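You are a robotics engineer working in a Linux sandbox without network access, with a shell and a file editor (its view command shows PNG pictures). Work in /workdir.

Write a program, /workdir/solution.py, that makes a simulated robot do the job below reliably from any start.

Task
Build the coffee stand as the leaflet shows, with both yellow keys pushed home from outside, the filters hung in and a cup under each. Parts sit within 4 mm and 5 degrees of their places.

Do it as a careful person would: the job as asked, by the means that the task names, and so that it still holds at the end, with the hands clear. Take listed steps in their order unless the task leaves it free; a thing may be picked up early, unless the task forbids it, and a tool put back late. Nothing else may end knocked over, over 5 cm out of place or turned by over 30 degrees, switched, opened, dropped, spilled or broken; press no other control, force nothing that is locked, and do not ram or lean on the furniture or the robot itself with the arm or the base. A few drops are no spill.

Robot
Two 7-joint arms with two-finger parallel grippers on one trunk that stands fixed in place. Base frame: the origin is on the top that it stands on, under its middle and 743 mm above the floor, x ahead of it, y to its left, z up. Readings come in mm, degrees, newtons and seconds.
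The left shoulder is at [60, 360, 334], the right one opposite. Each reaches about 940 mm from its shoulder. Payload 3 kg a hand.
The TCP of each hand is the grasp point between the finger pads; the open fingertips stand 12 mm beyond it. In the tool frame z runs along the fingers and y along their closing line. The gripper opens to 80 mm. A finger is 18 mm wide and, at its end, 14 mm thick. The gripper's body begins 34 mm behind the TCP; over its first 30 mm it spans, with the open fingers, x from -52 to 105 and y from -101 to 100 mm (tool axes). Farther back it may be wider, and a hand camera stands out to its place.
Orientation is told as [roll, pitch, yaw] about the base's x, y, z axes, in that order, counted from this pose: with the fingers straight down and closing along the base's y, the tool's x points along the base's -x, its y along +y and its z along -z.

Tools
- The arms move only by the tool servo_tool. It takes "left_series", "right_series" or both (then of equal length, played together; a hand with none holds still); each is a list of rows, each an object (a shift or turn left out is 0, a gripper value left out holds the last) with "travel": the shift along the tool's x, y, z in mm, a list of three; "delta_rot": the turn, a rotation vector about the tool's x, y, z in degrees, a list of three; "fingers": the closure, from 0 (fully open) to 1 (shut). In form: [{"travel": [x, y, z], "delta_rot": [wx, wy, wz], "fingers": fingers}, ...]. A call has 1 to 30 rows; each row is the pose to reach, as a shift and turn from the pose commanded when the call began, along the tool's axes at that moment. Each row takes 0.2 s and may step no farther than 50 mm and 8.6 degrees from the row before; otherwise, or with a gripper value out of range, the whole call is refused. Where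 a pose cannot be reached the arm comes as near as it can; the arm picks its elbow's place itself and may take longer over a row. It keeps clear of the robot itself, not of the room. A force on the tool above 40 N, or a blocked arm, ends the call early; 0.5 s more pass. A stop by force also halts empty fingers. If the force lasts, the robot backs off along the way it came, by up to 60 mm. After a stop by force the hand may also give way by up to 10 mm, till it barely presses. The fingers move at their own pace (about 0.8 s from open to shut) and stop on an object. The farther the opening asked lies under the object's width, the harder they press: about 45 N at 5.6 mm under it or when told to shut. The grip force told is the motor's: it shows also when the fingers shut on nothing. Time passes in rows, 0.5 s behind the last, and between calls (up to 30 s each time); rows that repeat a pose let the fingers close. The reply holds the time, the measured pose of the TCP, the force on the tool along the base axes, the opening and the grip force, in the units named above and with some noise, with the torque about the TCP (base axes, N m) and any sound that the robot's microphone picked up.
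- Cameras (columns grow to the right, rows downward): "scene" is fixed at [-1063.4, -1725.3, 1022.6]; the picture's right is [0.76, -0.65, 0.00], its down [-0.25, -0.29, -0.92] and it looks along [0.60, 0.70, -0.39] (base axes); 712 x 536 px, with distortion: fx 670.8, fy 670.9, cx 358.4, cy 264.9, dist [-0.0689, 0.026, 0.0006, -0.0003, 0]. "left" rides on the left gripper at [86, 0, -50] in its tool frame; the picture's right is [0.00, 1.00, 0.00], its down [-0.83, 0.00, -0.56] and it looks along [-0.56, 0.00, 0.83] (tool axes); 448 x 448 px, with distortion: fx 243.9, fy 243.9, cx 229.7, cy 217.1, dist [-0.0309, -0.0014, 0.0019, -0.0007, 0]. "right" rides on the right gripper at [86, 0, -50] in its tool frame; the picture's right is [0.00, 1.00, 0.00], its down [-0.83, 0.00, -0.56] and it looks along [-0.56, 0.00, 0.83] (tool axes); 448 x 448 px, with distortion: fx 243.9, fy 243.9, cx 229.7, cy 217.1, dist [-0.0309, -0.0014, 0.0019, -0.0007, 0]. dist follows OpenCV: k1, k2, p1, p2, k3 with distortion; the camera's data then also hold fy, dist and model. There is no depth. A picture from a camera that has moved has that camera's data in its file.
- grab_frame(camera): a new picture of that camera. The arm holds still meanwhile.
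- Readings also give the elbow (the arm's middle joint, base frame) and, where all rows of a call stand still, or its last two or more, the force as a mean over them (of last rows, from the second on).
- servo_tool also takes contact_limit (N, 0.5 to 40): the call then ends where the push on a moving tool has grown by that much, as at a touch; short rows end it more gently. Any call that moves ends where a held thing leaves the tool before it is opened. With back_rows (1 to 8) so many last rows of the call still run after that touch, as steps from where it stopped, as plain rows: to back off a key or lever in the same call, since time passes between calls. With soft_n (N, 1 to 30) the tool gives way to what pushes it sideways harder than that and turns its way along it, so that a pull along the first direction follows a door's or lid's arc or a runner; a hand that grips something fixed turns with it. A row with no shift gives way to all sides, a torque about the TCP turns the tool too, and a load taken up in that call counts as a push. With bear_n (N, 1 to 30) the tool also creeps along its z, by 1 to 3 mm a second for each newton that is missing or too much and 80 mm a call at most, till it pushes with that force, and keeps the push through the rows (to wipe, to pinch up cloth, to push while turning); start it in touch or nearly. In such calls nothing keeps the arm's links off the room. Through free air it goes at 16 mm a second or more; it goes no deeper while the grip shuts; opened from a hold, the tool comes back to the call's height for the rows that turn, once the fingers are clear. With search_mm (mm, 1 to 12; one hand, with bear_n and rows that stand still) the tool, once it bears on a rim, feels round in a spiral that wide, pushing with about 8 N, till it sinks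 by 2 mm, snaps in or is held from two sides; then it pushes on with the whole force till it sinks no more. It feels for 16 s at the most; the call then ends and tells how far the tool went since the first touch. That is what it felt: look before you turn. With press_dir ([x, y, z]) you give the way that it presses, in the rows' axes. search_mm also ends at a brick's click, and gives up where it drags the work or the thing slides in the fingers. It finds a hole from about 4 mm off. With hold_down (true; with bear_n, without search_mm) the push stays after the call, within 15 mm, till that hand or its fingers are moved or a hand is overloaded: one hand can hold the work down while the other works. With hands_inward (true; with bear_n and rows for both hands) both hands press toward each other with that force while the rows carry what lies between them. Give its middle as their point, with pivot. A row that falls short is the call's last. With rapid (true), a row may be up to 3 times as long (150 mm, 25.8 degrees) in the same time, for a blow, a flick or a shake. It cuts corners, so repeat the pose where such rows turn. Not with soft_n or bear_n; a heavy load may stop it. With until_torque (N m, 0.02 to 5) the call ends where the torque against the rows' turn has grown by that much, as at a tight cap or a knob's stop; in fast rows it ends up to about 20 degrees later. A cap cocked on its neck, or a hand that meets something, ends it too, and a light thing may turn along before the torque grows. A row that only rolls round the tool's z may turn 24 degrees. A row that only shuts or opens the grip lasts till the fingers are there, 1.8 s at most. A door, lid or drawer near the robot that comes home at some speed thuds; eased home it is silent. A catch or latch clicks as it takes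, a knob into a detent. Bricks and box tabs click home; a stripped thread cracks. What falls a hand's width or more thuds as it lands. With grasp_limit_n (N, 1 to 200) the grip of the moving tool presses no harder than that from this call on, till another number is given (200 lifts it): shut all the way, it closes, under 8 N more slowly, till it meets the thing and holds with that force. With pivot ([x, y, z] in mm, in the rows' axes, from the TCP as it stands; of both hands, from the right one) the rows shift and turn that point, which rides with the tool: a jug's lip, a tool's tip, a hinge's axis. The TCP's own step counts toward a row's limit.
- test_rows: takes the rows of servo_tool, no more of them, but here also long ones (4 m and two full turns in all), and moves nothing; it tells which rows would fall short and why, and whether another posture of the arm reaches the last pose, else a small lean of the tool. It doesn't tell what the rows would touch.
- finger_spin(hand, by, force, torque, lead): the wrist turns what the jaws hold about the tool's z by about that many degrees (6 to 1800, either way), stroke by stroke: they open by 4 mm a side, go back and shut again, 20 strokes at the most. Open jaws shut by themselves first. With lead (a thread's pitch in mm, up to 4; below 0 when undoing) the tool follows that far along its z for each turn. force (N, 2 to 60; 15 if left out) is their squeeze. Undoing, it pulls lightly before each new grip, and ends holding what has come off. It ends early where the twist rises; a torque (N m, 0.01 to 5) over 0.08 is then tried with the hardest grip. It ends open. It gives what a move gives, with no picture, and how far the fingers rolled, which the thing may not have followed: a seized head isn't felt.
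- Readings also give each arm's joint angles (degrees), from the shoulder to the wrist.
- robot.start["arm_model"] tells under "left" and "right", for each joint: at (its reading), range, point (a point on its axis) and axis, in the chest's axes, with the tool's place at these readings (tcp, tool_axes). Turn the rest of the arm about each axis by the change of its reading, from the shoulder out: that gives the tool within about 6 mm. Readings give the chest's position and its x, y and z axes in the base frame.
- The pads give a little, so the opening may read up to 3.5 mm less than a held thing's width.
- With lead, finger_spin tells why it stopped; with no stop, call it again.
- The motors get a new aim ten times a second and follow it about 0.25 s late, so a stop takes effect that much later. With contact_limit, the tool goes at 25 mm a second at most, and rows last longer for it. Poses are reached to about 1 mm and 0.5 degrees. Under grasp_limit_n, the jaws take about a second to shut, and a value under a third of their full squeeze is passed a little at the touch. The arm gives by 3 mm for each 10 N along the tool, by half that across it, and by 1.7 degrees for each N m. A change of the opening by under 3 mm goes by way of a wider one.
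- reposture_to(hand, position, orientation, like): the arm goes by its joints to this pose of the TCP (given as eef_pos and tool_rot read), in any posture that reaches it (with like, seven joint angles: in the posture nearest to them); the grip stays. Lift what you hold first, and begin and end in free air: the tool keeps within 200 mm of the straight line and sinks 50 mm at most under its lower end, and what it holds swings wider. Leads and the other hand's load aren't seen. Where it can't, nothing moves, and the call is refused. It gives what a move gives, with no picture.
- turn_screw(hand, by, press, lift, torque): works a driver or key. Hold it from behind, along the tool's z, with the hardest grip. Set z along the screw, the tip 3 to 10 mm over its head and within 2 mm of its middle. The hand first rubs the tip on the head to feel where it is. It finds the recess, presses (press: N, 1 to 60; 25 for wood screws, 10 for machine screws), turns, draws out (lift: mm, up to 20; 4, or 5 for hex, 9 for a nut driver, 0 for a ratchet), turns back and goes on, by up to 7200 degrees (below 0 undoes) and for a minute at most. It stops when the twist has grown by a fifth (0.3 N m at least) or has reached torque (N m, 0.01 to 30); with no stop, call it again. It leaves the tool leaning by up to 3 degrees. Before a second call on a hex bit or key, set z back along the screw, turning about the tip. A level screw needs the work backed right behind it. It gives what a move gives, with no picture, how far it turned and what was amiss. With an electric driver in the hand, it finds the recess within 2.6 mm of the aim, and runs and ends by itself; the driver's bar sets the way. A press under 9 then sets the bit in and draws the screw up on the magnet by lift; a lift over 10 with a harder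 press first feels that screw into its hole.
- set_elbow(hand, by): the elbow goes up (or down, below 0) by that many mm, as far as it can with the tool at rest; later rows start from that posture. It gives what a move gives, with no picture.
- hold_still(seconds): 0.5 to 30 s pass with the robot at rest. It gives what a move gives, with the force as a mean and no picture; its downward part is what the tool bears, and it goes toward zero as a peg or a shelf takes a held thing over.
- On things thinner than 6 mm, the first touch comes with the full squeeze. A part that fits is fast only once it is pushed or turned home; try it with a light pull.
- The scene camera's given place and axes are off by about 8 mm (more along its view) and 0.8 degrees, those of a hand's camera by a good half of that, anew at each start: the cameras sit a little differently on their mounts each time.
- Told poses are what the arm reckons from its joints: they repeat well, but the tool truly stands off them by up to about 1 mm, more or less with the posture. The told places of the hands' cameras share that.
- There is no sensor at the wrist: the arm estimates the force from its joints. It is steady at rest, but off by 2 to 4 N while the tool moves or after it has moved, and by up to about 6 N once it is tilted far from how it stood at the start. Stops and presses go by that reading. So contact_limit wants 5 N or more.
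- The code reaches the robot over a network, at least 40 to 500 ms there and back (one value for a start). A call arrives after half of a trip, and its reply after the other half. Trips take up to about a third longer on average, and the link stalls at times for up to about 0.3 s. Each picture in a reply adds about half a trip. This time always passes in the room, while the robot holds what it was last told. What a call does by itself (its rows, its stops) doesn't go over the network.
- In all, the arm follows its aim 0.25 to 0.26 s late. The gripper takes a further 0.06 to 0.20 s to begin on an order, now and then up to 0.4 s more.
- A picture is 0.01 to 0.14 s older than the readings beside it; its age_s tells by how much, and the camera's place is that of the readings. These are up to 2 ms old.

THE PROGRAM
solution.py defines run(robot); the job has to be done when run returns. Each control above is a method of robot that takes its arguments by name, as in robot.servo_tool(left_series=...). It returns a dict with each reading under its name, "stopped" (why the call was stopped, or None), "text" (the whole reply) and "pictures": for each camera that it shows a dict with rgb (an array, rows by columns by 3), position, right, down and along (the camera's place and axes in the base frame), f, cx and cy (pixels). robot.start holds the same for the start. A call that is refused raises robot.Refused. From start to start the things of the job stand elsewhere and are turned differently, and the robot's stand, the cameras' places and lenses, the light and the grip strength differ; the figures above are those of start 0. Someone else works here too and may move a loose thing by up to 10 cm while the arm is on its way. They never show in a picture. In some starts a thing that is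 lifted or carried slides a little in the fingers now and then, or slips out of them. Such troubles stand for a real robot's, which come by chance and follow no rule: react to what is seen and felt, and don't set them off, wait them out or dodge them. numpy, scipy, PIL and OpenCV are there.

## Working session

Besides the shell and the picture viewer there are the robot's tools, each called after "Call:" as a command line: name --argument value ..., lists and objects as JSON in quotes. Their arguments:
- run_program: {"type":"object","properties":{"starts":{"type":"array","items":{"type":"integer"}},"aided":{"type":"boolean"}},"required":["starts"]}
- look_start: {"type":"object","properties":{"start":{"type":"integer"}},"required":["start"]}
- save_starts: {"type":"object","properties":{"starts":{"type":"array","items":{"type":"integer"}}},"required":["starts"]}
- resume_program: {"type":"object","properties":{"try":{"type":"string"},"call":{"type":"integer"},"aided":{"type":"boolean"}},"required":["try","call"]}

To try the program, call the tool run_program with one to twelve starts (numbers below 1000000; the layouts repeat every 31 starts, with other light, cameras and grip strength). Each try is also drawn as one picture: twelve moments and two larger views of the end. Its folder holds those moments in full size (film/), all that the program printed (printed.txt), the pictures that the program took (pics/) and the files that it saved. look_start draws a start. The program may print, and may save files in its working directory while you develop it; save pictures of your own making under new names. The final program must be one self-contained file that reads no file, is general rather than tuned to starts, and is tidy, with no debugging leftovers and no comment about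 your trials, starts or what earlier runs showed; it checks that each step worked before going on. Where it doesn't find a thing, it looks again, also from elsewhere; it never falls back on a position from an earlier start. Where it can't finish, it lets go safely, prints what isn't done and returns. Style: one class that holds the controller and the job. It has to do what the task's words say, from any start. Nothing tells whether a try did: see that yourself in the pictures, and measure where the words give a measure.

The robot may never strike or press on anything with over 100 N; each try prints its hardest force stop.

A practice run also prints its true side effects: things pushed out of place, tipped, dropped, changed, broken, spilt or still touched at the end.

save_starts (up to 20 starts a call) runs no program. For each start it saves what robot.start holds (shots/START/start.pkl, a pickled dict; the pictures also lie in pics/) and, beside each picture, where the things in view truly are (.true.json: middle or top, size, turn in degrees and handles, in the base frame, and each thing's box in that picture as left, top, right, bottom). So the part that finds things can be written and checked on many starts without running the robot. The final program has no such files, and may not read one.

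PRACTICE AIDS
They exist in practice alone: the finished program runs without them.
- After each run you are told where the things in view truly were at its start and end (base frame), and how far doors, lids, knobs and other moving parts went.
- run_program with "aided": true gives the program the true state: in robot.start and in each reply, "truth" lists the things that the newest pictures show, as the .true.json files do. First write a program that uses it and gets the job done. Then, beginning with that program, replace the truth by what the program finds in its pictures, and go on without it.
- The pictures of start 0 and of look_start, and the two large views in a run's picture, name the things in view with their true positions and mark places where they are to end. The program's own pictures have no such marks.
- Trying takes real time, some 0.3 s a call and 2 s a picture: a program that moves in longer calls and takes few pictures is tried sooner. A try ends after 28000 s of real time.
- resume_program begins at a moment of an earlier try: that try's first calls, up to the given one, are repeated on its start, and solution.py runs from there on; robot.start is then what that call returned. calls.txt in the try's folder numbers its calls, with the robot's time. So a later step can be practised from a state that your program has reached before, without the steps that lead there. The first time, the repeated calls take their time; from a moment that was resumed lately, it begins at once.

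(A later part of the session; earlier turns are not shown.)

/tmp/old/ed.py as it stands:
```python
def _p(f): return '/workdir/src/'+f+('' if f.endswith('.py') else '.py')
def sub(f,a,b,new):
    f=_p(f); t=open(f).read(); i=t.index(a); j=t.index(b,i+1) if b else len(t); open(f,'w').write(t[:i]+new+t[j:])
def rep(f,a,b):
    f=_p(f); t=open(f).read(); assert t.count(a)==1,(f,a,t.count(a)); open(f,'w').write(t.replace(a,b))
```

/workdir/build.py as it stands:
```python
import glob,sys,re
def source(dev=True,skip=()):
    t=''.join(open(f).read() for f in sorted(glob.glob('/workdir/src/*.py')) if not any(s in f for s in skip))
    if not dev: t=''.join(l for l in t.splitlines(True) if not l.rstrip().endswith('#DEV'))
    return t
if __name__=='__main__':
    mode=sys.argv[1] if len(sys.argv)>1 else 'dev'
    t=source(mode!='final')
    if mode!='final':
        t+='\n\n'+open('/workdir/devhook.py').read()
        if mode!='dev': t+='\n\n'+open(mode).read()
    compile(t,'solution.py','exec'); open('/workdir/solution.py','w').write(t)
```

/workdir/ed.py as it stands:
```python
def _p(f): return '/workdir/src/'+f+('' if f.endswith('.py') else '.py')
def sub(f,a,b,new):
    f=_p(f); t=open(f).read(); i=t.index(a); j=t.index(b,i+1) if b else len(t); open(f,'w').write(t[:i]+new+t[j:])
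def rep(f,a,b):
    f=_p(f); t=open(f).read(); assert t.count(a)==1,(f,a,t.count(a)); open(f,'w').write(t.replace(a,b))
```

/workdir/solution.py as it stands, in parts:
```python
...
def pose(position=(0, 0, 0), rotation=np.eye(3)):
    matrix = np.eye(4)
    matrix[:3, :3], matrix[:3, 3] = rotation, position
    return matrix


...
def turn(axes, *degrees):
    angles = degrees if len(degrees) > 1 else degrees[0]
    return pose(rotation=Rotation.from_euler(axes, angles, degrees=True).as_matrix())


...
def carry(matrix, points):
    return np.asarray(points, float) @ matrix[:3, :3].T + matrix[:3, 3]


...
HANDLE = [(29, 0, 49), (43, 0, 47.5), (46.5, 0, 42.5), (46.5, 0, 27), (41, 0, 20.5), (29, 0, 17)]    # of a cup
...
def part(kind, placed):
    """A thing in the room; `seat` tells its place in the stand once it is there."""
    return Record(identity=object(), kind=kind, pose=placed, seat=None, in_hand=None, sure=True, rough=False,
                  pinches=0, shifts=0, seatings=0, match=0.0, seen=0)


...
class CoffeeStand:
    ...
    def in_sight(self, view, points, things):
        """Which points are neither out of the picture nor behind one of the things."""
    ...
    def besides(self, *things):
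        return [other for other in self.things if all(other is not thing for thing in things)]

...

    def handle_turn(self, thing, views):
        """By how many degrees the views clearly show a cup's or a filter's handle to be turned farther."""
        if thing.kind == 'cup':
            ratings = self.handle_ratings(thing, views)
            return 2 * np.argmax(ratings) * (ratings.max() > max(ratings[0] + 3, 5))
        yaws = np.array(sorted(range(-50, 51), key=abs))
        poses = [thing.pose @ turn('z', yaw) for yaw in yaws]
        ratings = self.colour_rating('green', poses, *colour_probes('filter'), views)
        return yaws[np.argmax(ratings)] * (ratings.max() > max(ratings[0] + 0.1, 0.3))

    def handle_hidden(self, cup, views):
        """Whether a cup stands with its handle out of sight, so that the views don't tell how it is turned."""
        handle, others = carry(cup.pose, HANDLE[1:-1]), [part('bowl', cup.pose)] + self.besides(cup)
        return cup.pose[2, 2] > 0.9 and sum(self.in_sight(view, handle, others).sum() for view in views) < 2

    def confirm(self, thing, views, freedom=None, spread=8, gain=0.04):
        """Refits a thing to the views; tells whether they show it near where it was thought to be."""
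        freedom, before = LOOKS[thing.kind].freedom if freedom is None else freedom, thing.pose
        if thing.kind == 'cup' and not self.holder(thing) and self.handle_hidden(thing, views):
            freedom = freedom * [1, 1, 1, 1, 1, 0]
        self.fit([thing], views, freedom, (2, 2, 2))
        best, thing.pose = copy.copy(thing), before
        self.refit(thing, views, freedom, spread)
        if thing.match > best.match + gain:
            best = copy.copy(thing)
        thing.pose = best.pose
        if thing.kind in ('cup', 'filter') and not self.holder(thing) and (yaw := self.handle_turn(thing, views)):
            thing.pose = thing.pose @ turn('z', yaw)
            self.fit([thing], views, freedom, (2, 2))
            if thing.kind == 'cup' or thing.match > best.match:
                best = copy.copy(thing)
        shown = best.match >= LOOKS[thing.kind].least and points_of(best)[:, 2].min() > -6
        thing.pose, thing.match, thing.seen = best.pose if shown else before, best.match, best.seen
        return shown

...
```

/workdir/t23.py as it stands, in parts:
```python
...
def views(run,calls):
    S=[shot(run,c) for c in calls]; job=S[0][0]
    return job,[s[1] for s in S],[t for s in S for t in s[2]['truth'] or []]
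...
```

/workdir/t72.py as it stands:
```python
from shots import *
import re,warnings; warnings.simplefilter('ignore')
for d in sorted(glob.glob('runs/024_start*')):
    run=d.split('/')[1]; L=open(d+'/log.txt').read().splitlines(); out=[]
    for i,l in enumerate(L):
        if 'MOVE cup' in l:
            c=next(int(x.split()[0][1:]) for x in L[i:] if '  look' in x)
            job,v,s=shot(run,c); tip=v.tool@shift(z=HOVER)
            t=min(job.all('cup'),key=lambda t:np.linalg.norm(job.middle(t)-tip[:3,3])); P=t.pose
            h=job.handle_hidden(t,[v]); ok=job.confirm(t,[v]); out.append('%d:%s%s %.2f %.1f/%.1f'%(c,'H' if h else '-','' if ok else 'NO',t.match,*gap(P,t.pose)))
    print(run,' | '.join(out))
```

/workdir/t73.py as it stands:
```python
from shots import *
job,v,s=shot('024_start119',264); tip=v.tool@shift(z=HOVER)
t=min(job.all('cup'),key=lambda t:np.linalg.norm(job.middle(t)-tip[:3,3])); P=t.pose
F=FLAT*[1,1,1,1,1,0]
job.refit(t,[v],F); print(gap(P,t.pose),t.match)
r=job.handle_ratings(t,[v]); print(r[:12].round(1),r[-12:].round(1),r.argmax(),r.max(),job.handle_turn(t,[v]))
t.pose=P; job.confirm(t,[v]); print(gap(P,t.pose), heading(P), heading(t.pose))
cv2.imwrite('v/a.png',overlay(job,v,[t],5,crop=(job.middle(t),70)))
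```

View /workdir/v/a.png

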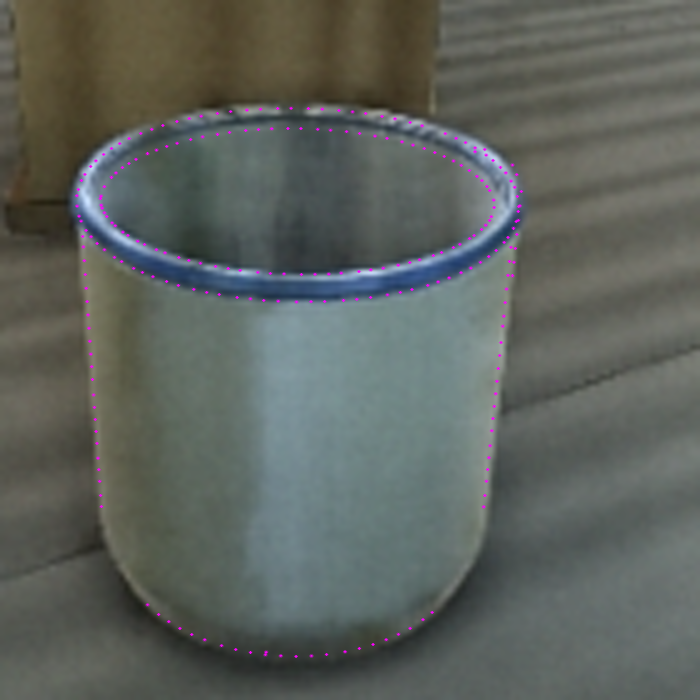

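```bash
cd /workdir; python3 - <<'E'
from ed import *
rep('80_look','''    def handle_hidden(self, cup, views):
        """Whether a cup stands with its handle out of sight, so that the views don't tell how it is turned."""
        handle, others = carry(cup.pose, HANDLE[1:-1]), [part('bowl', cup.pose)] + self.besides(cup)
        return cup.pose[2, 2] > 0.9 and sum(self.in_sight(view, handle, others).sum() for view in views) < 2

''','')
rep('80_look','''    def handle_turn(self, thing, views):
''','''    def handle_hidden(self, cup, views, yaw=0):
        """Whether a standing cup, turned farther by `yaw`, has its handle out of sight in the views."""
        handle, others = carry(cup.pose @ turn('z', yaw), HANDLE[1:-1]), [part('bowl', cup.pose)] + self.besides(cup)
        return cup.pose[2, 2] > 0.9 and sum(self.in_sight(view, handle, others).sum() for view in views) < 2

    def handle_turn(self, thing, views):
''')
rep('80_look','''            return 2 * np.argmax(ratings) * (ratings.max() > max(ratings[0] + 3, 5))
''','''            yaw = 2 * np.argmax(ratings)
            return yaw * (ratings.max() > max(ratings[0] + 3, 5) and not self.handle_hidden(thing, views, yaw))
''')
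rep('80_look',"            freedom = freedom * [1, 1, 1, 1, 1, 0]\n","            freedom = freedom * [1, 1, 1, 1, 1, 0]      # nothing shows how it is turned\n")
E
python3 t73.py; python3 t72.py | grep "119\|120"; python3 build.py final; awk 'length>120' solution.py; grep -n "DEV\|self.note\|checkpoint\|ncall\|open(\|pickle" solution.py; python3 - <<'E'
import ast,re
s=open('/workdir/solution.py').read(); t=ast.parse(s)
names=[n.name for n in ast.walk(t) if isinstance(n,ast.FunctionDef)]+[x.id for n in t.body if isinstance(n,ast.Assign) for tg in n.targets for x in ast.walk(tg) if isinstance(x,ast.Name)]
print('unused:',[n for n in names if len(re.findall(r'\b'+n+r'\b',s))<2])
import importlib.util; sp=importlib.util.spec_from_file_location('s','/workdir/solution.py'); m=importlib.util.module_from_spec(sp); sp.loader.exec_module(m); print('ok')
E
grep -n -i "trial\|start [0-9]\|earlier run\|practice\|TODO" solution.py
```

```text
(np.float64(2.3411973961225017), np.float64(1.9171045779367908e-09)) 0.8464380593663717
[-0.4  0.   0.   0.1  0.6  0.   0.   0.  -0.1 -0.1  0.  -0.3] [-9.7 -9.2 -7.5 -5.5  0.4  0.8 -3.4 -2.2  0.7  5.   2.1  0.1] 177 5.04001979146807 0
(np.float64(2.3411973961225017), np.float64(1.9171045779367908e-09)) 111.34176566558892 111.34176566544326
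024_start119 68:-NO 0.25 0.0/0.0 | 103:- 0.83 0.2/0.5 | 220:- 0.79 0.5/0.3 | 244:- 0.82 0.1/0.3 | 264:H 0.85 2.3/0.0
024_start120 42:- 0.77 1.0/1.1 | 226:- 0.83 1.2/0.8 | 315:- 0.81 0.1/0.0 | 339:- 0.82 0.1/0.0 | 363:- 0.78 0.9/0.3 | 387:H 0.76 1.0/0.0
unused: ['run', '__init__']
ok
2445:        todo = [t for t in self.all(kind) if not (t.seat and t.seat.final)]
2447:        strays = [t for t in self.found() if todo and self.loose(t) and points_of(t)[:, 2].max() > 28
2452:        first = [t for t in todo if t.seat or t in strays]
2453:        moves = [self.next_move(t, self.free_seats(t)) for t in first or todo]
2454:        if todo and not any(moves):
2455:            for thing in todo:      # one that is nearly in its place stays there, and the work goes on
```

```bash
cd /workdir; cp solution.py /tmp/final_025.py; cp -r src /tmp/src_025; md5sum solution.py
```

```text
bc38efb0646cb8ae328d677a4466bb93  solution.py
```

Call:
run_program --starts '[124,125,126,127,128,129,130,131,132,133,134,135]'

```text
start 124: the program ran to its end; ended at 1372 s after 769 calls; force stops 0; side effects: none; picture: runs/025_start124/film.png
truly, at the start (base frame, mm): coffee stand base middle [163.0, -92.0, 15.0], turned 89.0 degrees; filter board middle [333.0, 151.0, 7.0], turned -1.0 degrees; painted upright middle [209.0, 260.0, 7.0], turned 7.0 degrees; tenon key middle [440.0, 263.0, 11.0], turned -163.0 degrees; enamel cup middle [347.0, -49.0, 29.0], turned 168.0 degrees; cloth filter middle [188.0, -346.0, 70.0], turned -156.0 degrees; painted upright middle [253.0, -325.0, 7.0], turned -7.0 degrees; tenon key middle [478.0, -212.0, 11.0], turned -173.0 degrees; enamel cup middle [349.0, -215.0, 29.0], turned 21.0 degrees; cloth filter middle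 [400.0, -533.0, 17.0], turned 35.0 degrees; leaflet middle [633.0, -120.0, 133.0], turned -88.0 degrees; filter drying rack middle [264.0, -437.0, 50.0], turned -82.0 degrees
truly, at the end (base frame, mm): coffee stand base middle [320.0, 5.0, 15.0], turned 90.0 degrees; filter board middle [319.0, 5.0, 207.0], turned 90.0 degrees; painted upright middle [320.0, 130.0, 124.0], turned 90.0 degrees; tenon key middle [320.0, -121.0, 225.0], turned -90.0 degrees; enamel cup middle [309.0, 55.0, 56.0], turned -178.0 degrees; cloth filter middle [288.0, -49.0, 179.0], turned 180.0 degrees; painted upright middle [319.0, -120.0, 124.0], turned 90.0 degrees; tenon key middle [320.0, 130.0, 225.0], turned 90.0 degrees; enamel cup middle [308.0, -49.0, 56.0], turned -179.0 degrees; cloth filter middle [288.0, 55.0, 179.0], turned -180.0 degrees
The coffee stand is built.

start 125: the program ran to its end; ended at 1023 s after 581 calls; force stops 1, the hardest at 40 N; side effects: none; picture: runs/025_start125/film.png
truly, at the start (base frame, mm): coffee stand base middle [219.0, -206.0, 15.0], turned -85.0 degrees; filter board middle [343.0, 45.0, 7.0], turned 1.0 degrees; painted upright middle [344.0, 199.0, 7.0], turned -2.0 degrees; tenon key middle [494.0, -105.0, 11.0], turned -172.0 degrees; enamel cup middle [404.0, -76.0, 29.0], turned -68.0 degrees; cloth filter middle [46.0, -688.0, 17.0], turned 147.0 degrees; painted upright middle [384.0, -429.0, 7.0], turned 10.0 degrees; tenon key middle [364.0, -208.0, 11.0], turned 0.0 degrees; enamel cup middle [395.0, -267.0, 29.0], turned 170.0 degrees; cloth filter middle [291.0, -680.0, 17.0], turned -6.0 degrees; leaflet middle [639.0, -200.0, 133.0], turned -90.0 degrees; filter drying rack middle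 [189.0, -563.0, 50.0], turned -92.0 degrees
truly, at the end (base frame, mm): coffee stand base middle [339.0, -50.0, 15.0], turned -90.0 degrees; filter board middle [340.0, -50.0, 207.0], turned -90.0 degrees; painted upright middle [340.0, 75.0, 124.0], turned 90.0 degrees; tenon key middle [339.0, -175.0, 225.0], turned -91.0 degrees; enamel cup middle [329.0, 1.0, 56.0], turned -178.0 degrees; cloth filter middle [309.0, -102.0, 179.0], turned -180.0 degrees; painted upright middle [339.0, -175.0, 124.0], turned -90.0 degrees; tenon key middle [340.0, 75.0, 225.0], turned 90.0 degrees; enamel cup middle [328.0, -103.0, 56.0], turned 179.0 degrees; cloth filter middle [308.0, 2.0, 179.0], turned 179.0 degrees
The coffee stand is built.

start 126: the program ran to its end; ended at 1297 s after 708 calls; force stops 2, the hardest at 40 N; side effects: none; picture: runs/025_start126/film.png
truly, at the start (base frame, mm): coffee stand base middle [237.0, -203.0, 15.0], turned -84.0 degrees; filter board middle [270.0, 63.0, 7.0], turned -1.0 degrees; painted upright middle [225.0, 209.0, 7.0], turned 17.0 degrees; tenon key middle [426.0, -87.0, 11.0], turned -80.0 degrees; enamel cup middle [417.0, -174.0, 29.0], turned -6.0 degrees; cloth filter middle [130.0, -556.0, 17.0], turned -109.0 degrees; painted upright middle [324.0, -457.0, 7.0], turned -3.0 degrees; tenon key middle [490.0, -78.0, 11.0], turned -76.0 degrees; enamel cup middle [458.0, -331.0, 29.0], turned 101.0 degrees; cloth filter middle [483.0, -593.0, 17.0], turned 78.0 degrees; filter drying rack middle [313.0, -567.0, 50.0], turned -93.0 degrees; leaflet middle [633.0, -254.0, 133.0], turned -89.0 degrees
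truly, at the end (base frame, mm): coffee stand base middle [334.0, -35.0, 15.0], turned -90.0 degrees; filter board middle [334.0, -35.0, 207.0], turned 90.0 degrees; painted upright middle [334.0, -160.0, 124.0], turned -90.0 degrees; tenon key middle [335.0, 90.0, 225.0], turned 90.0 degrees; enamel cup middle [323.0, -86.0, 56.0], turned -179.0 degrees; cloth filter middle [302.0, -87.0, 179.0], turned -180.0 degrees; painted upright middle [335.0, 90.0, 124.0], turned 90.0 degrees; tenon key middle [334.0, -160.0, 225.0], turned -90.0 degrees; enamel cup middle [323.0, 17.0, 56.0], turned 180.0 degrees; cloth filter middle [302.0, 15.0, 179.0], turned 179.0 degrees
The coffee stand is built.

start 127: the program ran to its end; ended at 1233 s after 706 calls; force stops 1, the hardest at 40 N; side effects: none; picture: runs/025_start127/film.png
truly, at the start (base frame, mm): coffee stand base middle [197.0, -140.0, 15.0], turned -92.0 degrees; filter board middle [293.0, 104.0, 7.0], turned 0.0 degrees; painted upright middle [299.0, 255.0, 7.0], turned -25.0 degrees; tenon key middle [443.0, -30.0, 11.0], turned 130.0 degrees; enamel cup middle [412.0, -156.0, 29.0], turned 86.0 degrees; cloth filter middle [151.0, -634.0, 17.0], turned 168.0 degrees; painted upright middle [274.0, -365.0, 7.0], turned 0.0 degrees; tenon key middle [436.0, -337.0, 11.0], turned 102.0 degrees; enamel cup middle [342.0, -267.0, 29.0], turned -118.0 degrees; cloth filter middle [327.0, -573.0, 19.0], turned -119.0 degrees; leaflet middle [588.0, -221.0, 133.0], turned -90.0 degrees
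truly, at the end (base frame, mm): coffee stand base middle [317.0, -3.0, 15.0], turned -90.0 degrees; filter board middle [317.0, -3.0, 207.0], turned -90.0 degrees; painted upright middle [317.0, 122.0, 124.0], turned 90.0 degrees; tenon key middle [316.0, 122.0, 225.0], turned 90.0 degrees; enamel cup middle [306.0, 49.0, 56.0], turned -180.0 degrees; cloth filter middle [285.0, 50.0, 179.0], turned -180.0 degrees; painted upright middle [318.0, -128.0, 124.0], turned -90.0 degrees; tenon key middle [317.0, -128.0, 225.0], turned -90.0 degrees; enamel cup middle [306.0, -54.0, 56.0], turned 179.0 degrees; cloth filter middle [285.0, -55.0, 179.0], turned -180.0 degrees
The coffee stand is built.

start 128: the program ran to its end; ended at 1174 s after 672 calls; force stops 0; side effects: none; picture: runs/025_start128/film.png
truly, at the start (base frame, mm): coffee stand base middle [216.0, -190.0, 15.0], turned -89.0 degrees; filter board middle [315.0, 48.0, 7.0], turned 3.0 degrees; painted upright middle [269.0, 180.0, 7.0], turned 1.0 degrees; tenon key middle [329.0, -55.0, 11.0], turned -99.0 degrees; enamel cup middle [352.0, -143.0, 29.0], turned -13.0 degrees; cloth filter middle [379.0, -461.0, 19.0], turned 12.0 degrees; painted upright middle [240.0, -404.0, 7.0], turned -8.0 degrees; tenon key middle [443.0, -135.0, 11.0], turned -7.0 degrees; enamel cup middle [417.0, -257.0, 29.0], turned 66.0 degrees; cloth filter middle [454.0, -636.0, 17.0], turned 31.0 degrees; leaflet middle [589.0, -200.0, 133.0], turned -90.0 degrees
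truly, at the end (base frame, mm): coffee stand base middle [329.0, -17.0, 15.0], turned -90.0 degrees; filter board middle [329.0, -17.0, 207.0], turned -90.0 degrees; painted upright middle [328.0, 107.0, 124.0], turned 90.0 degrees; tenon key middle [329.0, -143.0, 225.0], turned -90.0 degrees; enamel cup middle [317.0, -71.0, 56.0], turned 180.0 degrees; cloth filter middle [298.0, 34.0, 179.0], turned -180.0 degrees; painted upright middle [329.0, -142.0, 124.0], turned -90.0 degrees; tenon key middle [328.0, 107.0, 225.0], turned 90.0 degrees; enamel cup middle [316.0, 35.0, 56.0], turned -178.0 degrees; cloth filter middle [297.0, -71.0, 179.0], turned 180.0 degrees
The coffee stand is built.

start 129: the program ran to its end; ended at 1099 s after 603 calls; force stops 0; side effects: none; picture: runs/025_start129/film.png
truly, at the start (base frame, mm): coffee stand base middle [234.0, -93.0, 15.0], turned -102.0 degrees; filter board middle [340.0, 153.0, 7.0], turned -4.0 degrees; painted upright middle [400.0, 291.0, 7.0], turned -13.0 degrees; tenon key middle [473.0, 44.0, 11.0], turned 99.0 degrees; enamel cup middle [381.0, 0.0, 29.0], turned -89.0 degrees; cloth filter middle [251.0, -420.0, 17.0], turned 36.0 degrees; painted upright middle [343.0, -310.0, 7.0], turned -1.0 degrees; tenon key middle [397.0, -220.0, 11.0], turned -173.0 degrees; enamel cup middle [446.0, -150.0, 29.0], turned 3.0 degrees; cloth filter middle [523.0, -542.0, 17.0], turned -107.0 degrees; leaflet middle [631.0, -68.0, 133.0], turned -93.0 degrees; filter drying rack middle [369.0, -462.0, 50.0], turned -91.0 degrees
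truly, at the end (base frame, mm): coffee stand base middle [317.0, -9.0, 15.0], turned -90.0 degrees; filter board middle [318.0, -9.0, 207.0], turned 90.0 degrees; painted upright middle [317.0, 116.0, 124.0], turned 90.0 degrees; tenon key middle [317.0, 116.0, 225.0], turned 90.0 degrees; enamel cup middle [306.0, 42.0, 56.0], turned 179.0 degrees; cloth filter middle [286.0, 42.0, 179.0], turned -180.0 degrees; painted upright middle [318.0, -134.0, 124.0], turned -90.0 degrees; tenon key middle [317.0, -134.0, 225.0], turned -90.0 degrees; enamel cup middle [306.0, -61.0, 56.0], turned 180.0 degrees; cloth filter middle [286.0, -60.0, 179.0], turned -179.0 degrees
The coffee stand is built.

start 130: the program ran to its end; ended at 1546 s after 792 calls; force stops 0; side effects: none; picture: runs/025_start130/film.png
truly, at the start (base frame, mm): coffee stand base middle [224.0, -104.0, 15.0], turned -98.0 degrees; filter board middle [276.0, 155.0, 7.0], turned -178.0 degrees; painted upright middle [438.0, 257.0, 7.0], turned -2.0 degrees; tenon key middle [381.0, -7.0, 11.0], turned -27.0 degrees; enamel cup middle [470.0, -37.0, 29.0], turned -4.0 degrees; cloth filter middle [217.0, -414.0, 17.0], turned -116.0 degrees; painted upright middle [405.0, -330.0, 7.0], turned 1.0 degrees; tenon key middle [478.0, -137.0, 11.0], turned -81.0 degrees; enamel cup middle [395.0, -131.0, 29.0], turned 12.0 degrees; cloth filter middle [529.0, -542.0, 17.0], turned -74.0 degrees; filter drying rack middle [403.0, -440.0, 50.0], turned -89.0 degrees; leaflet middle [632.0, -63.0, 133.0], turned -92.0 degrees
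truly, at the end (base frame, mm): coffee stand base middle [347.0, -62.0, 15.0], turned -90.0 degrees; filter board middle [347.0, -61.0, 207.0], turned -90.0 degrees; painted upright middle [347.0, 63.0, 124.0], turned 90.0 degrees; tenon key middle [347.0, -187.0, 225.0], turned -90.0 degrees; enamel cup middle [336.0, -10.0, 56.0], turned -179.0 degrees; cloth filter middle [316.0, -9.0, 179.0], turned 179.0 degrees; painted upright middle [347.0, -186.0, 124.0], turned 90.0 degrees; tenon key middle [347.0, 64.0, 225.0], turned 90.0 degrees; enamel cup middle [335.0, -113.0, 56.0], turned 179.0 degrees; cloth filter middle [312.0, -115.0, 179.0], turned -178.0 degrees
The coffee stand is built.

start 131: the program ran to its end; ended at 1263 s after 692 calls; force stops 1, the hardest at 40 N; side effects: none; picture: runs/025_start131/film.png
truly, at the start (base frame, mm): coffee stand base middle [228.0, -206.0, 15.0], turned -83.0 degrees; filter board middle [321.0, 57.0, 7.0], turned -3.0 degrees; painted upright middle [232.0, 205.0, 7.0], turned -16.0 degrees; tenon key middle [491.0, -179.0, 11.0], turned 14.0 degrees; enamel cup middle [400.0, -146.0, 29.0], turned -86.0 degrees; cloth filter middle [377.0, -398.0, 28.0], turned -51.0 degrees; painted upright middle [324.0, -415.0, 7.0], turned -56.0 degrees; tenon key middle [481.0, -393.0, 11.0], turned -127.0 degrees; enamel cup middle [395.0, -245.0, 29.0], turned 165.0 degrees; cloth filter middle [278.0, -660.0, 17.0], turned 165.0 degrees; filter drying rack middle [231.0, -551.0, 50.0], turned -100.0 degrees; leaflet middle [645.0, -226.0, 133.0], turned -90.0 degrees
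truly, at the end (base frame, mm): coffee stand base middle [337.0, -26.0, 15.0], turned -90.0 degrees; filter board middle [337.0, -26.0, 207.0], turned 90.0 degrees; painted upright middle [337.0, 99.0, 124.0], turned 90.0 degrees; tenon key middle [337.0, 99.0, 225.0], turned 90.0 degrees; enamel cup middle [325.0, 24.0, 56.0], turned -177.0 degrees; cloth filter middle [308.0, -79.0, 179.0], turned -180.0 degrees; painted upright middle [337.0, -151.0, 124.0], turned -90.0 degrees; tenon key middle [337.0, -151.0, 225.0], turned -90.0 degrees; enamel cup middle [326.0, -79.0, 56.0], turned 179.0 degrees; cloth filter middle [307.0, 25.0, 179.0], turned -180.0 degrees
The coffee stand is built.

start 132: the program ran to its end; ended at 1450 s after 757 calls; force stops 1, the hardest at 40 N; side effects: none; picture: runs/025_start132/film.png
truly, at the start (base frame, mm): coffee stand base middle [203.0, -111.0, 15.0], turned -178.0 degrees; filter board middle [354.0, 213.0, 7.0], turned 3.0 degrees; painted upright middle [267.0, 357.0, 7.0], turned -11.0 degrees; tenon key middle [402.0, 2.0, 11.0], turned 173.0 degrees; enamel cup middle [417.0, 98.0, 29.0], turned -87.0 degrees; cloth filter middle [120.0, -515.0, 17.0], turned 134.0 degrees; painted upright middle [317.0, -263.0, 7.0], turned -27.0 degrees; tenon key middle [460.0, -456.0, 11.0], turned 91.0 degrees; enamel cup middle [455.0, -137.0, 29.0], turned 177.0 degrees; cloth filter middle [447.0, -223.0, 27.0], turned -51.0 degrees; leaflet middle [631.0, -118.0, 133.0], turned -92.0 degrees; filter drying rack middle [275.0, -415.0, 50.0], turned -90.0 degrees
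truly, at the end (base frame, mm): coffee stand base middle [231.0, -55.0, 15.0], turned -175.0 degrees; enamel cup middle [573.0, -533.0, 29.0], turned -133.0 degrees; cloth filter middle [120.0, -515.0, 17.0], turned 134.0 degrees; painted upright middle [317.0, -263.0, 7.0], turned -27.0 degrees; tenon key middle [460.0, -456.0, 11.0], turned 91.0 degrees; enamel cup middle [455.0, -137.0, 29.0], turned 177.0 degrees; cloth filter middle [447.0, -223.0, 27.0], turned -51.0 degrees
Giving up: the base slipped out of the fingers
Not done: 2 x upright, 2 x cup, 1 x board, 2 x key, 2 x filter

start 133: the program ran to its end; ended at 1246 s after 752 calls; force stops 0; side effects: none; picture: runs/025_start133/film.png
truly, at the start (base frame, mm): coffee stand base middle [250.0, -107.0, 15.0], turned -97.0 degrees; filter board middle [313.0, 148.0, 7.0], turned -3.0 degrees; painted upright middle [324.0, 288.0, 7.0], turned 13.0 degrees; tenon key middle [389.0, 9.0, 11.0], turned -145.0 degrees; enamel cup middle [480.0, -49.0, 29.0], turned 165.0 degrees; cloth filter middle [115.0, -570.0, 17.0], turned -50.0 degrees; painted upright middle [275.0, -362.0, 7.0], turned -5.0 degrees; tenon key middle [448.0, -332.0, 11.0], turned 116.0 degrees; enamel cup middle [423.0, -153.0, 29.0], turned -92.0 degrees; cloth filter middle [406.0, -522.0, 17.0], turned -119.0 degrees; leaflet middle [642.0, -100.0, 133.0], turned -89.0 degrees; filter drying rack middle [261.0, -471.0, 50.0], turned -95.0 degrees
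truly, at the end (base frame, mm): coffee stand base middle [346.0, -71.0, 15.0], turned -90.0 degrees; filter board middle [347.0, -71.0, 207.0], turned -90.0 degrees; painted upright middle [347.0, 54.0, 124.0], turned -90.0 degrees; tenon key middle [347.0, 54.0, 225.0], turned 90.0 degrees; enamel cup middle [335.0, -123.0, 56.0], turned 179.0 degrees; cloth filter middle [314.0, -20.0, 179.0], turned -180.0 degrees; painted upright middle [347.0, -196.0, 124.0], turned -90.0 degrees; tenon key middle [346.0, -196.0, 225.0], turned -90.0 degrees; enamel cup middle [336.0, -20.0, 56.0], turned -179.0 degrees; cloth filter middle [312.0, -125.0, 179.0], turned -177.0 degrees
The coffee stand is built.

start 134: the program ran to its end; ended at 1636 s after 771 calls; force stops 0; side effects: none; picture: runs/025_start134/film.png
truly, at the start (base frame, mm): coffee stand base middle [221.0, -83.0, 15.0], turned -93.0 degrees; filter board middle [323.0, 157.0, 7.0], turned 4.0 degrees; painted upright middle [204.0, 266.0, 7.0], turned 4.0 degrees; tenon key middle [470.0, 13.0, 11.0], turned -60.0 degrees; enamel cup middle [389.0, 17.0, 29.0], turned 103.0 degrees; cloth filter middle [238.0, -333.0, 25.0], turned 27.0 degrees; painted upright middle [324.0, -315.0, 7.0], turned -44.0 degrees; tenon key middle [166.0, -521.0, 11.0], turned -69.0 degrees; enamel cup middle [396.0, -159.0, 29.0], turned -168.0 degrees; cloth filter middle [385.0, -510.0, 55.0], turned 136.0 degrees; leaflet middle [613.0, -131.0, 133.0], turned -90.0 degrees; filter drying rack middle [320.0, -425.0, 50.0], turned -90.0 degrees
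truly, at the end (base frame, mm): coffee stand base middle [317.0, 13.0, 15.0], turned -93.0 degrees; filter board middle [317.0, 13.0, 207.0], turned -93.0 degrees; painted upright middle [310.0, -112.0, 124.0], turned -93.0 degrees; tenon key middle [310.0, -112.0, 225.0], turned -93.0 degrees; enamel cup middle [303.0, -38.0, 56.0], turned 176.0 degrees; cloth filter middle [283.0, -39.0, 179.0], turned 177.0 degrees; painted upright middle [324.0, 137.0, 124.0], turned 87.0 degrees; tenon key middle [324.0, 137.0, 225.0], turned 87.0 degrees; enamel cup middle [309.0, 65.0, 56.0], turned 177.0 degrees; cloth filter middle [289.0, 67.0, 179.0], turned 177.0 degrees
The coffee stand is built.

start 135: the program ran to its end; ended at 993 s after 599 calls; force stops 0; side effects: none; picture: runs/025_start135/film.png
truly, at the start (base frame, mm): coffee stand base middle [266.0, -184.0, 15.0], turned -91.0 degrees; filter board middle [355.0, 48.0, 7.0], turned 0.0 degrees; painted upright middle [202.0, 182.0, 7.0], turned -17.0 degrees; tenon key middle [508.0, -159.0, 11.0], turned 84.0 degrees; enamel cup middle [397.0, -175.0, 29.0], turned 168.0 degrees; cloth filter middle [310.0, -622.0, 19.0], turned 53.0 degrees; painted upright middle [306.0, -410.0, 7.0], turned -2.0 degrees; tenon key middle [509.0, -267.0, 11.0], turned 75.0 degrees; enamel cup middle [438.0, -263.0, 29.0], turned -179.0 degrees; cloth filter middle [483.0, -645.0, 17.0], turned -73.0 degrees; filter drying rack middle [354.0, -536.0, 50.0], turned -94.0 degrees; leaflet middle [640.0, -189.0, 133.0], turned -90.0 degrees
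truly, at the end (base frame, mm): coffee stand base middle [351.0, -76.0, 15.0], turned -90.0 degrees; filter board middle [351.0, -76.0, 207.0], turned 90.0 degrees; painted upright middle [351.0, 48.0, 124.0], turned 90.0 degrees; tenon key middle [351.0, 49.0, 225.0], turned 90.0 degrees; enamel cup middle [341.0, -26.0, 56.0], turned -179.0 degrees; cloth filter middle [320.0, -24.0, 179.0], turned 180.0 degrees; painted upright middle [351.0, -201.0, 124.0], turned 90.0 degrees; tenon key middle [352.0, -201.0, 225.0], turned -90.0 degrees; enamel cup middle [337.0, -130.0, 56.0], turned 180.0 degrees; cloth filter middle [320.0, -127.0, 179.0], turned -178.0 degrees
The coffee stand is built.
```

View /workdir/runs/025_start132/film.png

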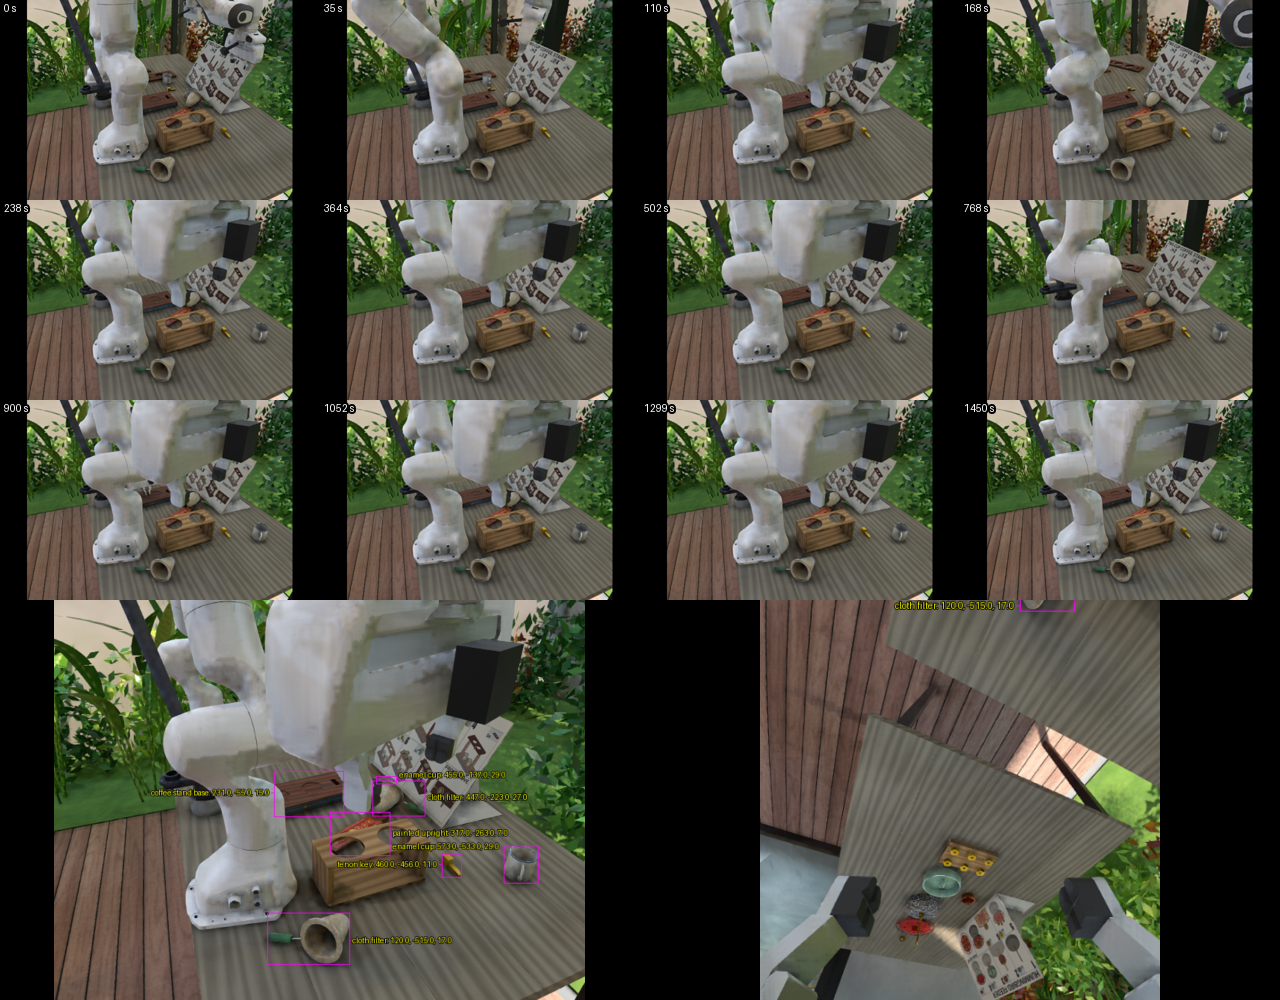

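```bash
cd /workdir; cat src/15_grasps.py; grep -n "def choose_site" -A40 src/60_plan.py; for r in runs/02*_start{8,39,70,101}; do [ -f $r/log.txt ] && { echo $r; grep -n "MOVE base\|base slipped" $r/log.txt | cut -c1-140; }; done
```

```text
# --------------------------------------------------------------------------------- grasps

DOWN = turn('y', 180)       # the tool at roll, pitch and yaw zero
UP = np.array([0, 0, 1.0])


def grasp(frame, width, cost, opening=None, seats=True):
    """A way to hold a thing: the tool's pose in the thing's frame, and the width between the pads.

    With `seats` false, it serves only to move the thing about the table.
    """
    return Record(pose=frame, width=width, cost=cost, opening=opening or min(width + 24, 80), seats=seats)


def from_above(x, tilts, floor=0.0):
    """Tool poses that close across x with the fingertips just over the floor, leaning along x."""
    for tilt, yaw in itertools.product(tilts, (0, 180)):
        height = floor + 1.8 + 12 * np.cos(np.radians(tilt)) + 9 * np.sin(np.radians(abs(tilt)))
        yield shift(x, 0, height) @ turn('y', tilt) @ turn('z', yaw) @ DOWN, tilt, yaw


def bridge_grasps(floor, width, tilts):
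    """The fingers go into the two round holes and take the bridge between them."""
    return [grasp(turn('z', 90) @ frame, width, abs(tilt) / 40, 60) for frame, tilt, _ in from_above(0, tilts, floor)]


def upright_grasps(_):
    """A lean toward the head, with the camera toward the foot, shows the tenon best."""
    return [grasp(frame, 50 if x < 190 else 32, abs(x - 90) / 60 + abs(tilt - 32) / 60, seats=yaw == 0 and x < 150)
            for x in (32, 60, 90, 115, 140, 165, 204, 219)
            for frame, tilt, yaw in from_above(x, (-45, -35, -20, 0, 12, 24, 34, 45), floor=-7)]


def cup_grasps(up):
    """Around its body; where it only has to be moved, also by its wall, its foot, its handle or its ends."""
    upmost = np.degrees(np.arctan2(up[1], up[0]))
    around = [grasp(turn('z', yaw) @ shift(z=42) @ turn('y', tilt) @ DOWN @ shift(z=-3 * (abs(tilt) > 40)),
                    55.5, abs(tilt) / 40)
              for yaw in range(0, 360, 10) for tilt in (0, -15, 15, -30, 30, -45, 45)]
    by_wall = [grasp(turn('z', yaw) @ shift(0, 26.5 * side, 50) @ DOWN, 3, 1.5, 24, False)
               for yaw in range(0, 360, 15) for side in SIDES]
    by_foot = [grasp(turn('z', yaw) @ shift(z=16) @ turn('y', tilt) @ shift(z=-3), 55.5, 1, seats=False)
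               for yaw in range(0, 360, 10) for tilt in (-45, 45)]
    across = [grasp(shift(z=z) @ turn('z', upmost + roll) @ turn('y', tilt) @ turn('z', yaw) @ DOWN @ shift(z=-6),
                    55.5, 1 + abs(z - 30) / 10, 70 if z != 30 else 80, False)
              for z in (30, 16, 44) for roll in (0, -15, 15, -30, 30)
              for tilt in range(45, 136, 15) for yaw in (0, 180)]
    by_ends = [grasp(shift(z=29) @ turn('z', upmost + roll) @ shift(21) @ turn('y', 90) @ turn('z', yaw) @ DOWN,
                     58, 3, 74, False)
               for roll in range(-45, 46, 15) for yaw in (90, -90)]
    by_handle = [grasp(shift(45, 0, 34) @ turn('y', tilt) @ turn('z', yaw) @ DOWN, 5, 3, 22, False)
                 for tilt in range(45, 136, 15) for yaw in (0, 180)]
    return by_foot if up[2] < -0.5 else around + by_wall + (across + by_ends + by_handle if up[2] < 0.5 else [])


def key_grasps(up):
    """Across its head; where it only has to be moved or stood up, also by the head's other faces."""
    across = [grasp(frame, 16, abs(tilt) / 40 + 0.3 * (yaw == 0), 34)
              for frame, tilt, yaw in from_above(-12, (0, -15, 15, -30, 30, -40, 40, -48, 48))]
    lengthwise = [grasp(shift(-10, 0, 12) @ turn('x', roll) @ shift(z=10.8 + abs(roll) / 17) @ turn('z', yaw) @ DOWN,
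                        20, 1 + abs(roll) / 40, 40, False)
                  for roll in (0, -20, 20, -35, 35, -45, 45, -52, 52) for yaw in (90, -90)]
    by_corner = [grasp(shift(-10, 0, 11) @ turn('y', tilt) @ shift(z=10) @ turn('z', yaw) @ DOWN, 16, 1, 34, False)
                 for tilt in (45, 52, 128, 135) for yaw in (0, 180)]
    by_top = [grasp(shift(-12, 0, 22) @ turn('y', tilt) @ turn('z', yaw) @ DOWN, 16, 3, 34, False)
              for tilt in (-54, 54) for yaw in (0, 180)]
    faces = [(shift(-10, 0, 11) @ turn('x', s * 90), 22, -8) for s in SIDES]
    faces += [(shift(-10, 0, 19.5) @ turn('zx', 90, s * 90), 20, -8) for s in SIDES]
    faces += [(shift(-10, 0, 11) @ turn('x', 180), 16, -11)]
    faces += [(shift(-10, 0, 11) @ turn('zy', yaw, 90), width, -4) for yaw, width in ((0, 16), (90, 22))]
    fallen = [grasp(face @ frame, width, 3, width + 14, False) for face, width, floor in faces
              for frame, _, _ in from_above(0, range(-45, 46, 15), floor) if face[:3, 2] @ up > 0.7]
    return across + lengthwise + fallen + (by_corner if up[2] < 0.7 else by_top)


def pinches():
    """From above, around the back of a key's head and the far face of the tenon that it goes through."""
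    return [grasp(shift(-3) @ turn('z', 90) @ frame, 34, abs(tilt) / 40 + 3 * (opening < 68), opening)
            for frame, tilt, _ in from_above(0, (0, -12, 12, -24, 24), floor=9.7) for opening in (68, 42)]


def filter_grasps(up):
    """By the green grip; where the filter only has to be moved, also by its ring, its rim or its bag."""
    upmost = np.degrees(np.arctan2(-up[1], up[2]))
    rolls = [0] + [s * roll for roll in (7, 14, 22, 32, 45, 60, 75, 90, 110, 130, 150, 170) for s in SIDES]
    by_grip = [grasp(shift(x, 0, GRIP_Z) @ turn('x', upmost + roll) @ turn('y', tilt) @ turn('z', yaw) @ DOWN
                     @ shift(z=-depth), 13.5, abs(tilt) / 60 + abs(x - 76) / 40 + depth / 8, 30)
               for x in (76, 92) for roll in rolls for depth in (3, 7)
               for tilt in (-50, -35, -20, -10, 0, 10, 20, 35, 50) for yaw in (0, 180)]
    by_ring = [grasp(turn('z', around) @ shift(44, 0, 2.5) @ turn('y', 90) @ turn('z', yaw) @ DOWN, 5, 3, 22, False)
               for around in range(0, 360, 15) for yaw in (90, -90)]
    by_rim = [grasp(turn('z', around) @ shift(0, 35, 4) @ turn('y', tilt) @ turn('z', yaw) @ DOWN, 13.5, 3, 28, False)
              for around in range(0, 360, 15) for tilt in (0, -20, 20, -40, 40) for yaw in (0, 180)]
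    by_bag = [grasp(turn('z', around) @ shift(z=-25) @ turn('y', 90 + tilt) @ turn('z', yaw) @ DOWN @ shift(z=-6),
                    55, 3, 76, False) for around in range(0, 360, 15) for tilt in (0, 20, 40, 60) for yaw in (0, 180)]
    return by_grip + by_ring + by_rim + by_bag


GRASPS = dict(upright=upright_grasps, cup=cup_grasps, key=key_grasps, filter=filter_grasps,
              board=lambda _: bridge_grasps(0, 38, (0, -12, 12, -24, 24)),
              rack=lambda _: bridge_grasps(80, 38, (0, -15, 15, -30, 30, -42, 42, -50, 50)),
              base=lambda _: bridge_grasps(SEAT_Z - 1, 43, (0, -12, 12, -24, 24)))


def spot(placed, way, cost=0.0, place=None, side=None, final=False, after=None):
    """A goal: a pose and the way to it as offsets. One in the stand has a `place` and a `side` in it."""
    return Record(identity=object(), pose=placed, way=way, cost=cost, place=place, side=side, final=final,
                  after=placed if after is None else after)


def sides_of(kind):
    return SIDES[:LOOKS[kind].count]


def lying(kind, turned=np.eye(4), settled=None, cost=0.0):
    """How a thing is put on the table, and how it lies `after` it is let go."""
    placed = turned @ pose(-(SHAPES[kind].low + SHAPES[kind].high) / 2)
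    placed[2, 3] -= carry(placed, load_points(kind))[:, 2].min()
    if settled is None:
        return Record(pose=placed, after=placed, cost=cost)
    after = lying(kind, settled).pose
    tip = [0, 0, SHAPES[kind].low[2]]
    return Record(pose=placed, after=moved(after, (carry(placed, tip) - carry(after, tip)) * [1, 1, 0]), cost=cost)


LYING = {kind: [lying(kind)] for kind in ('upright', 'cup', 'board', 'key', 'rack')}    # the proper way is the first
LYING['cup'] += [lying('cup', turn('zy', s * 57, 90)) for s in SIDES] + [lying('cup', turn('x', 180))]
LYING['key'] += [lying('key', turn(*way)) for way in (('x', 90), ('x', -90), ('y', -90), ('x', 180))]
LYING['filter'] = [lying('filter', turn('xy', s * roll, dip), turn('xy', s * 71.4, 20), cost)
                   for roll, dip, cost in ((71.4, 20, 0), (71.4, 20, 0), (55, 12, 0.6), (40, 6, 1.2)) for s in SIDES]
345:    def choose_site(self):
346-        """A pose for the base at which both its ends are in easy reach; None if it may stay."""
347-        base = self.all('base')[0]
348-        fixed = [t for t in self.besides(base) if not self.loose(t)]
349-        shoulders = np.array([arm.points[0, :2] for arm in self.arms.values()])
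350-        square = np.clip(-heading(base.pose) % 180 - 90, -24, 24)
351-        options = []
352-        for x, y, spin in lattice(np.arange(-120, 260, 12), np.arange(-180, 260, 12), (0, square / 2, square)):
353-            site = moved(base.pose, (x, y, 0)) @ turn('z', spin)
354-            reach = np.linalg.norm(carry(site, [(s * 186, 0, 0) for s in SIDES])[:, None, :2] - shoulders, axis=2)
355-            cramp = 12 * ramp(reach.min(), 305, 250) + 6 * ramp(reach.max(), 780, 900) + abs(square - spin) / 20
356-            options.append((cramp + np.hypot(x, y) / 150 + bool(x or y or spin), site))
357-        best, least = None, np.inf
358-        for cost, site in sorted(options, key=lambda option: option[0])[:400]:
359-            if cost < least:
360-                cost += 12 * ramp(distance_to(fixed, carry(site, BASE_RIM), 200).min(), 125, 45)
361-                cost += sum(ASIDE.get(t.kind, np.inf) for t in self.swept(base, site)) / 2
362-                best, least = (site, cost) if cost < least else (best, least)
363-        return best if best is not None and max(gap(best, base.pose)) > 1 else None
364-
365-    def swept(self, thing, placed):
366-        """The things that the base or the rack would hit on a straight way over the table to a pose."""
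367-        body = BASE_RIM if thing.kind == 'base' else load_points(thing.kind)[::3]
368-        shares = np.linspace(0, 1, int(max(gap(thing.pose, placed)) / 10) + 2)
369-        points = np.vstack([carry(blend(thing.pose, placed, share), body) for share in shares])
370-        return [t for t in self.besides(thing)
371-                if distance_to([t], points, 12).min() < min(distance_to([t], points[:len(body)], 12).min() - 1, 8)]
372-
373-    def may_skim(self, move):
374-        """Whether the held rack can be kept just over the table all the way to its goal."""
375-        hand, thing, others = move.hand, move.thing, self.besides(move.thing)
376-        tools = [self.bring(hand, blend(thing.pose, move.goal.pose, share)) for share in np.linspace(0, 1, 12)]
377-        return (not self.swept(thing, move.goal.pose) and self.hand_room(tools, move.grasp.opening, others).min() > 3
378-                and self.stroke(hand, self.joints(hand)[None], np.zeros(1), tools, others, 1.4) is not None)
379-
380-    def hemmed_in(self, thing):
381-        """Whether the parts that come before a thing will make it hard to take from where it lies."""
382-        later = self.later_world(thing)
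383-        stand = [t for t in later if t not in self.things]
384-        if distance_to(stand, points_of(thing), 150).min() > 140:
385-            return False
runs/020_start39
131:[105 178s r417] MOVE base left to None False [274.8 129.1  -0. ] cost 0.5 w 43
147:[121 207s r451] SETBACK the base slipped out of the fingers
160:[129 216s r469] MOVE base left to None False [265.7 137.2  -0. ] cost 1.1 w 43
173:[142 236s r493] SETBACK the base slipped out of the fingers
186:[150 245s r509] MOVE base right to None False [268.3 137.7  -0. ] cost 1.1 w 43
204:[168 278s r551] SETBACK the base slipped out of the fingers
217:[176 286s r565] MOVE base right to None False [275.2 143.4  -0. ] cost 1.4 w 43
230:[189 306s r591] SETBACK the base slipped out of the fingers
244:[197 315s r610] MOVE base left to None False [274.8 141.   -0. ] cost 2.4 w 43
runs/022_start70
121:[94 178s r379] MOVE base left to None False [275.2 129.7  -0. ] cost 0.5 w 43
```

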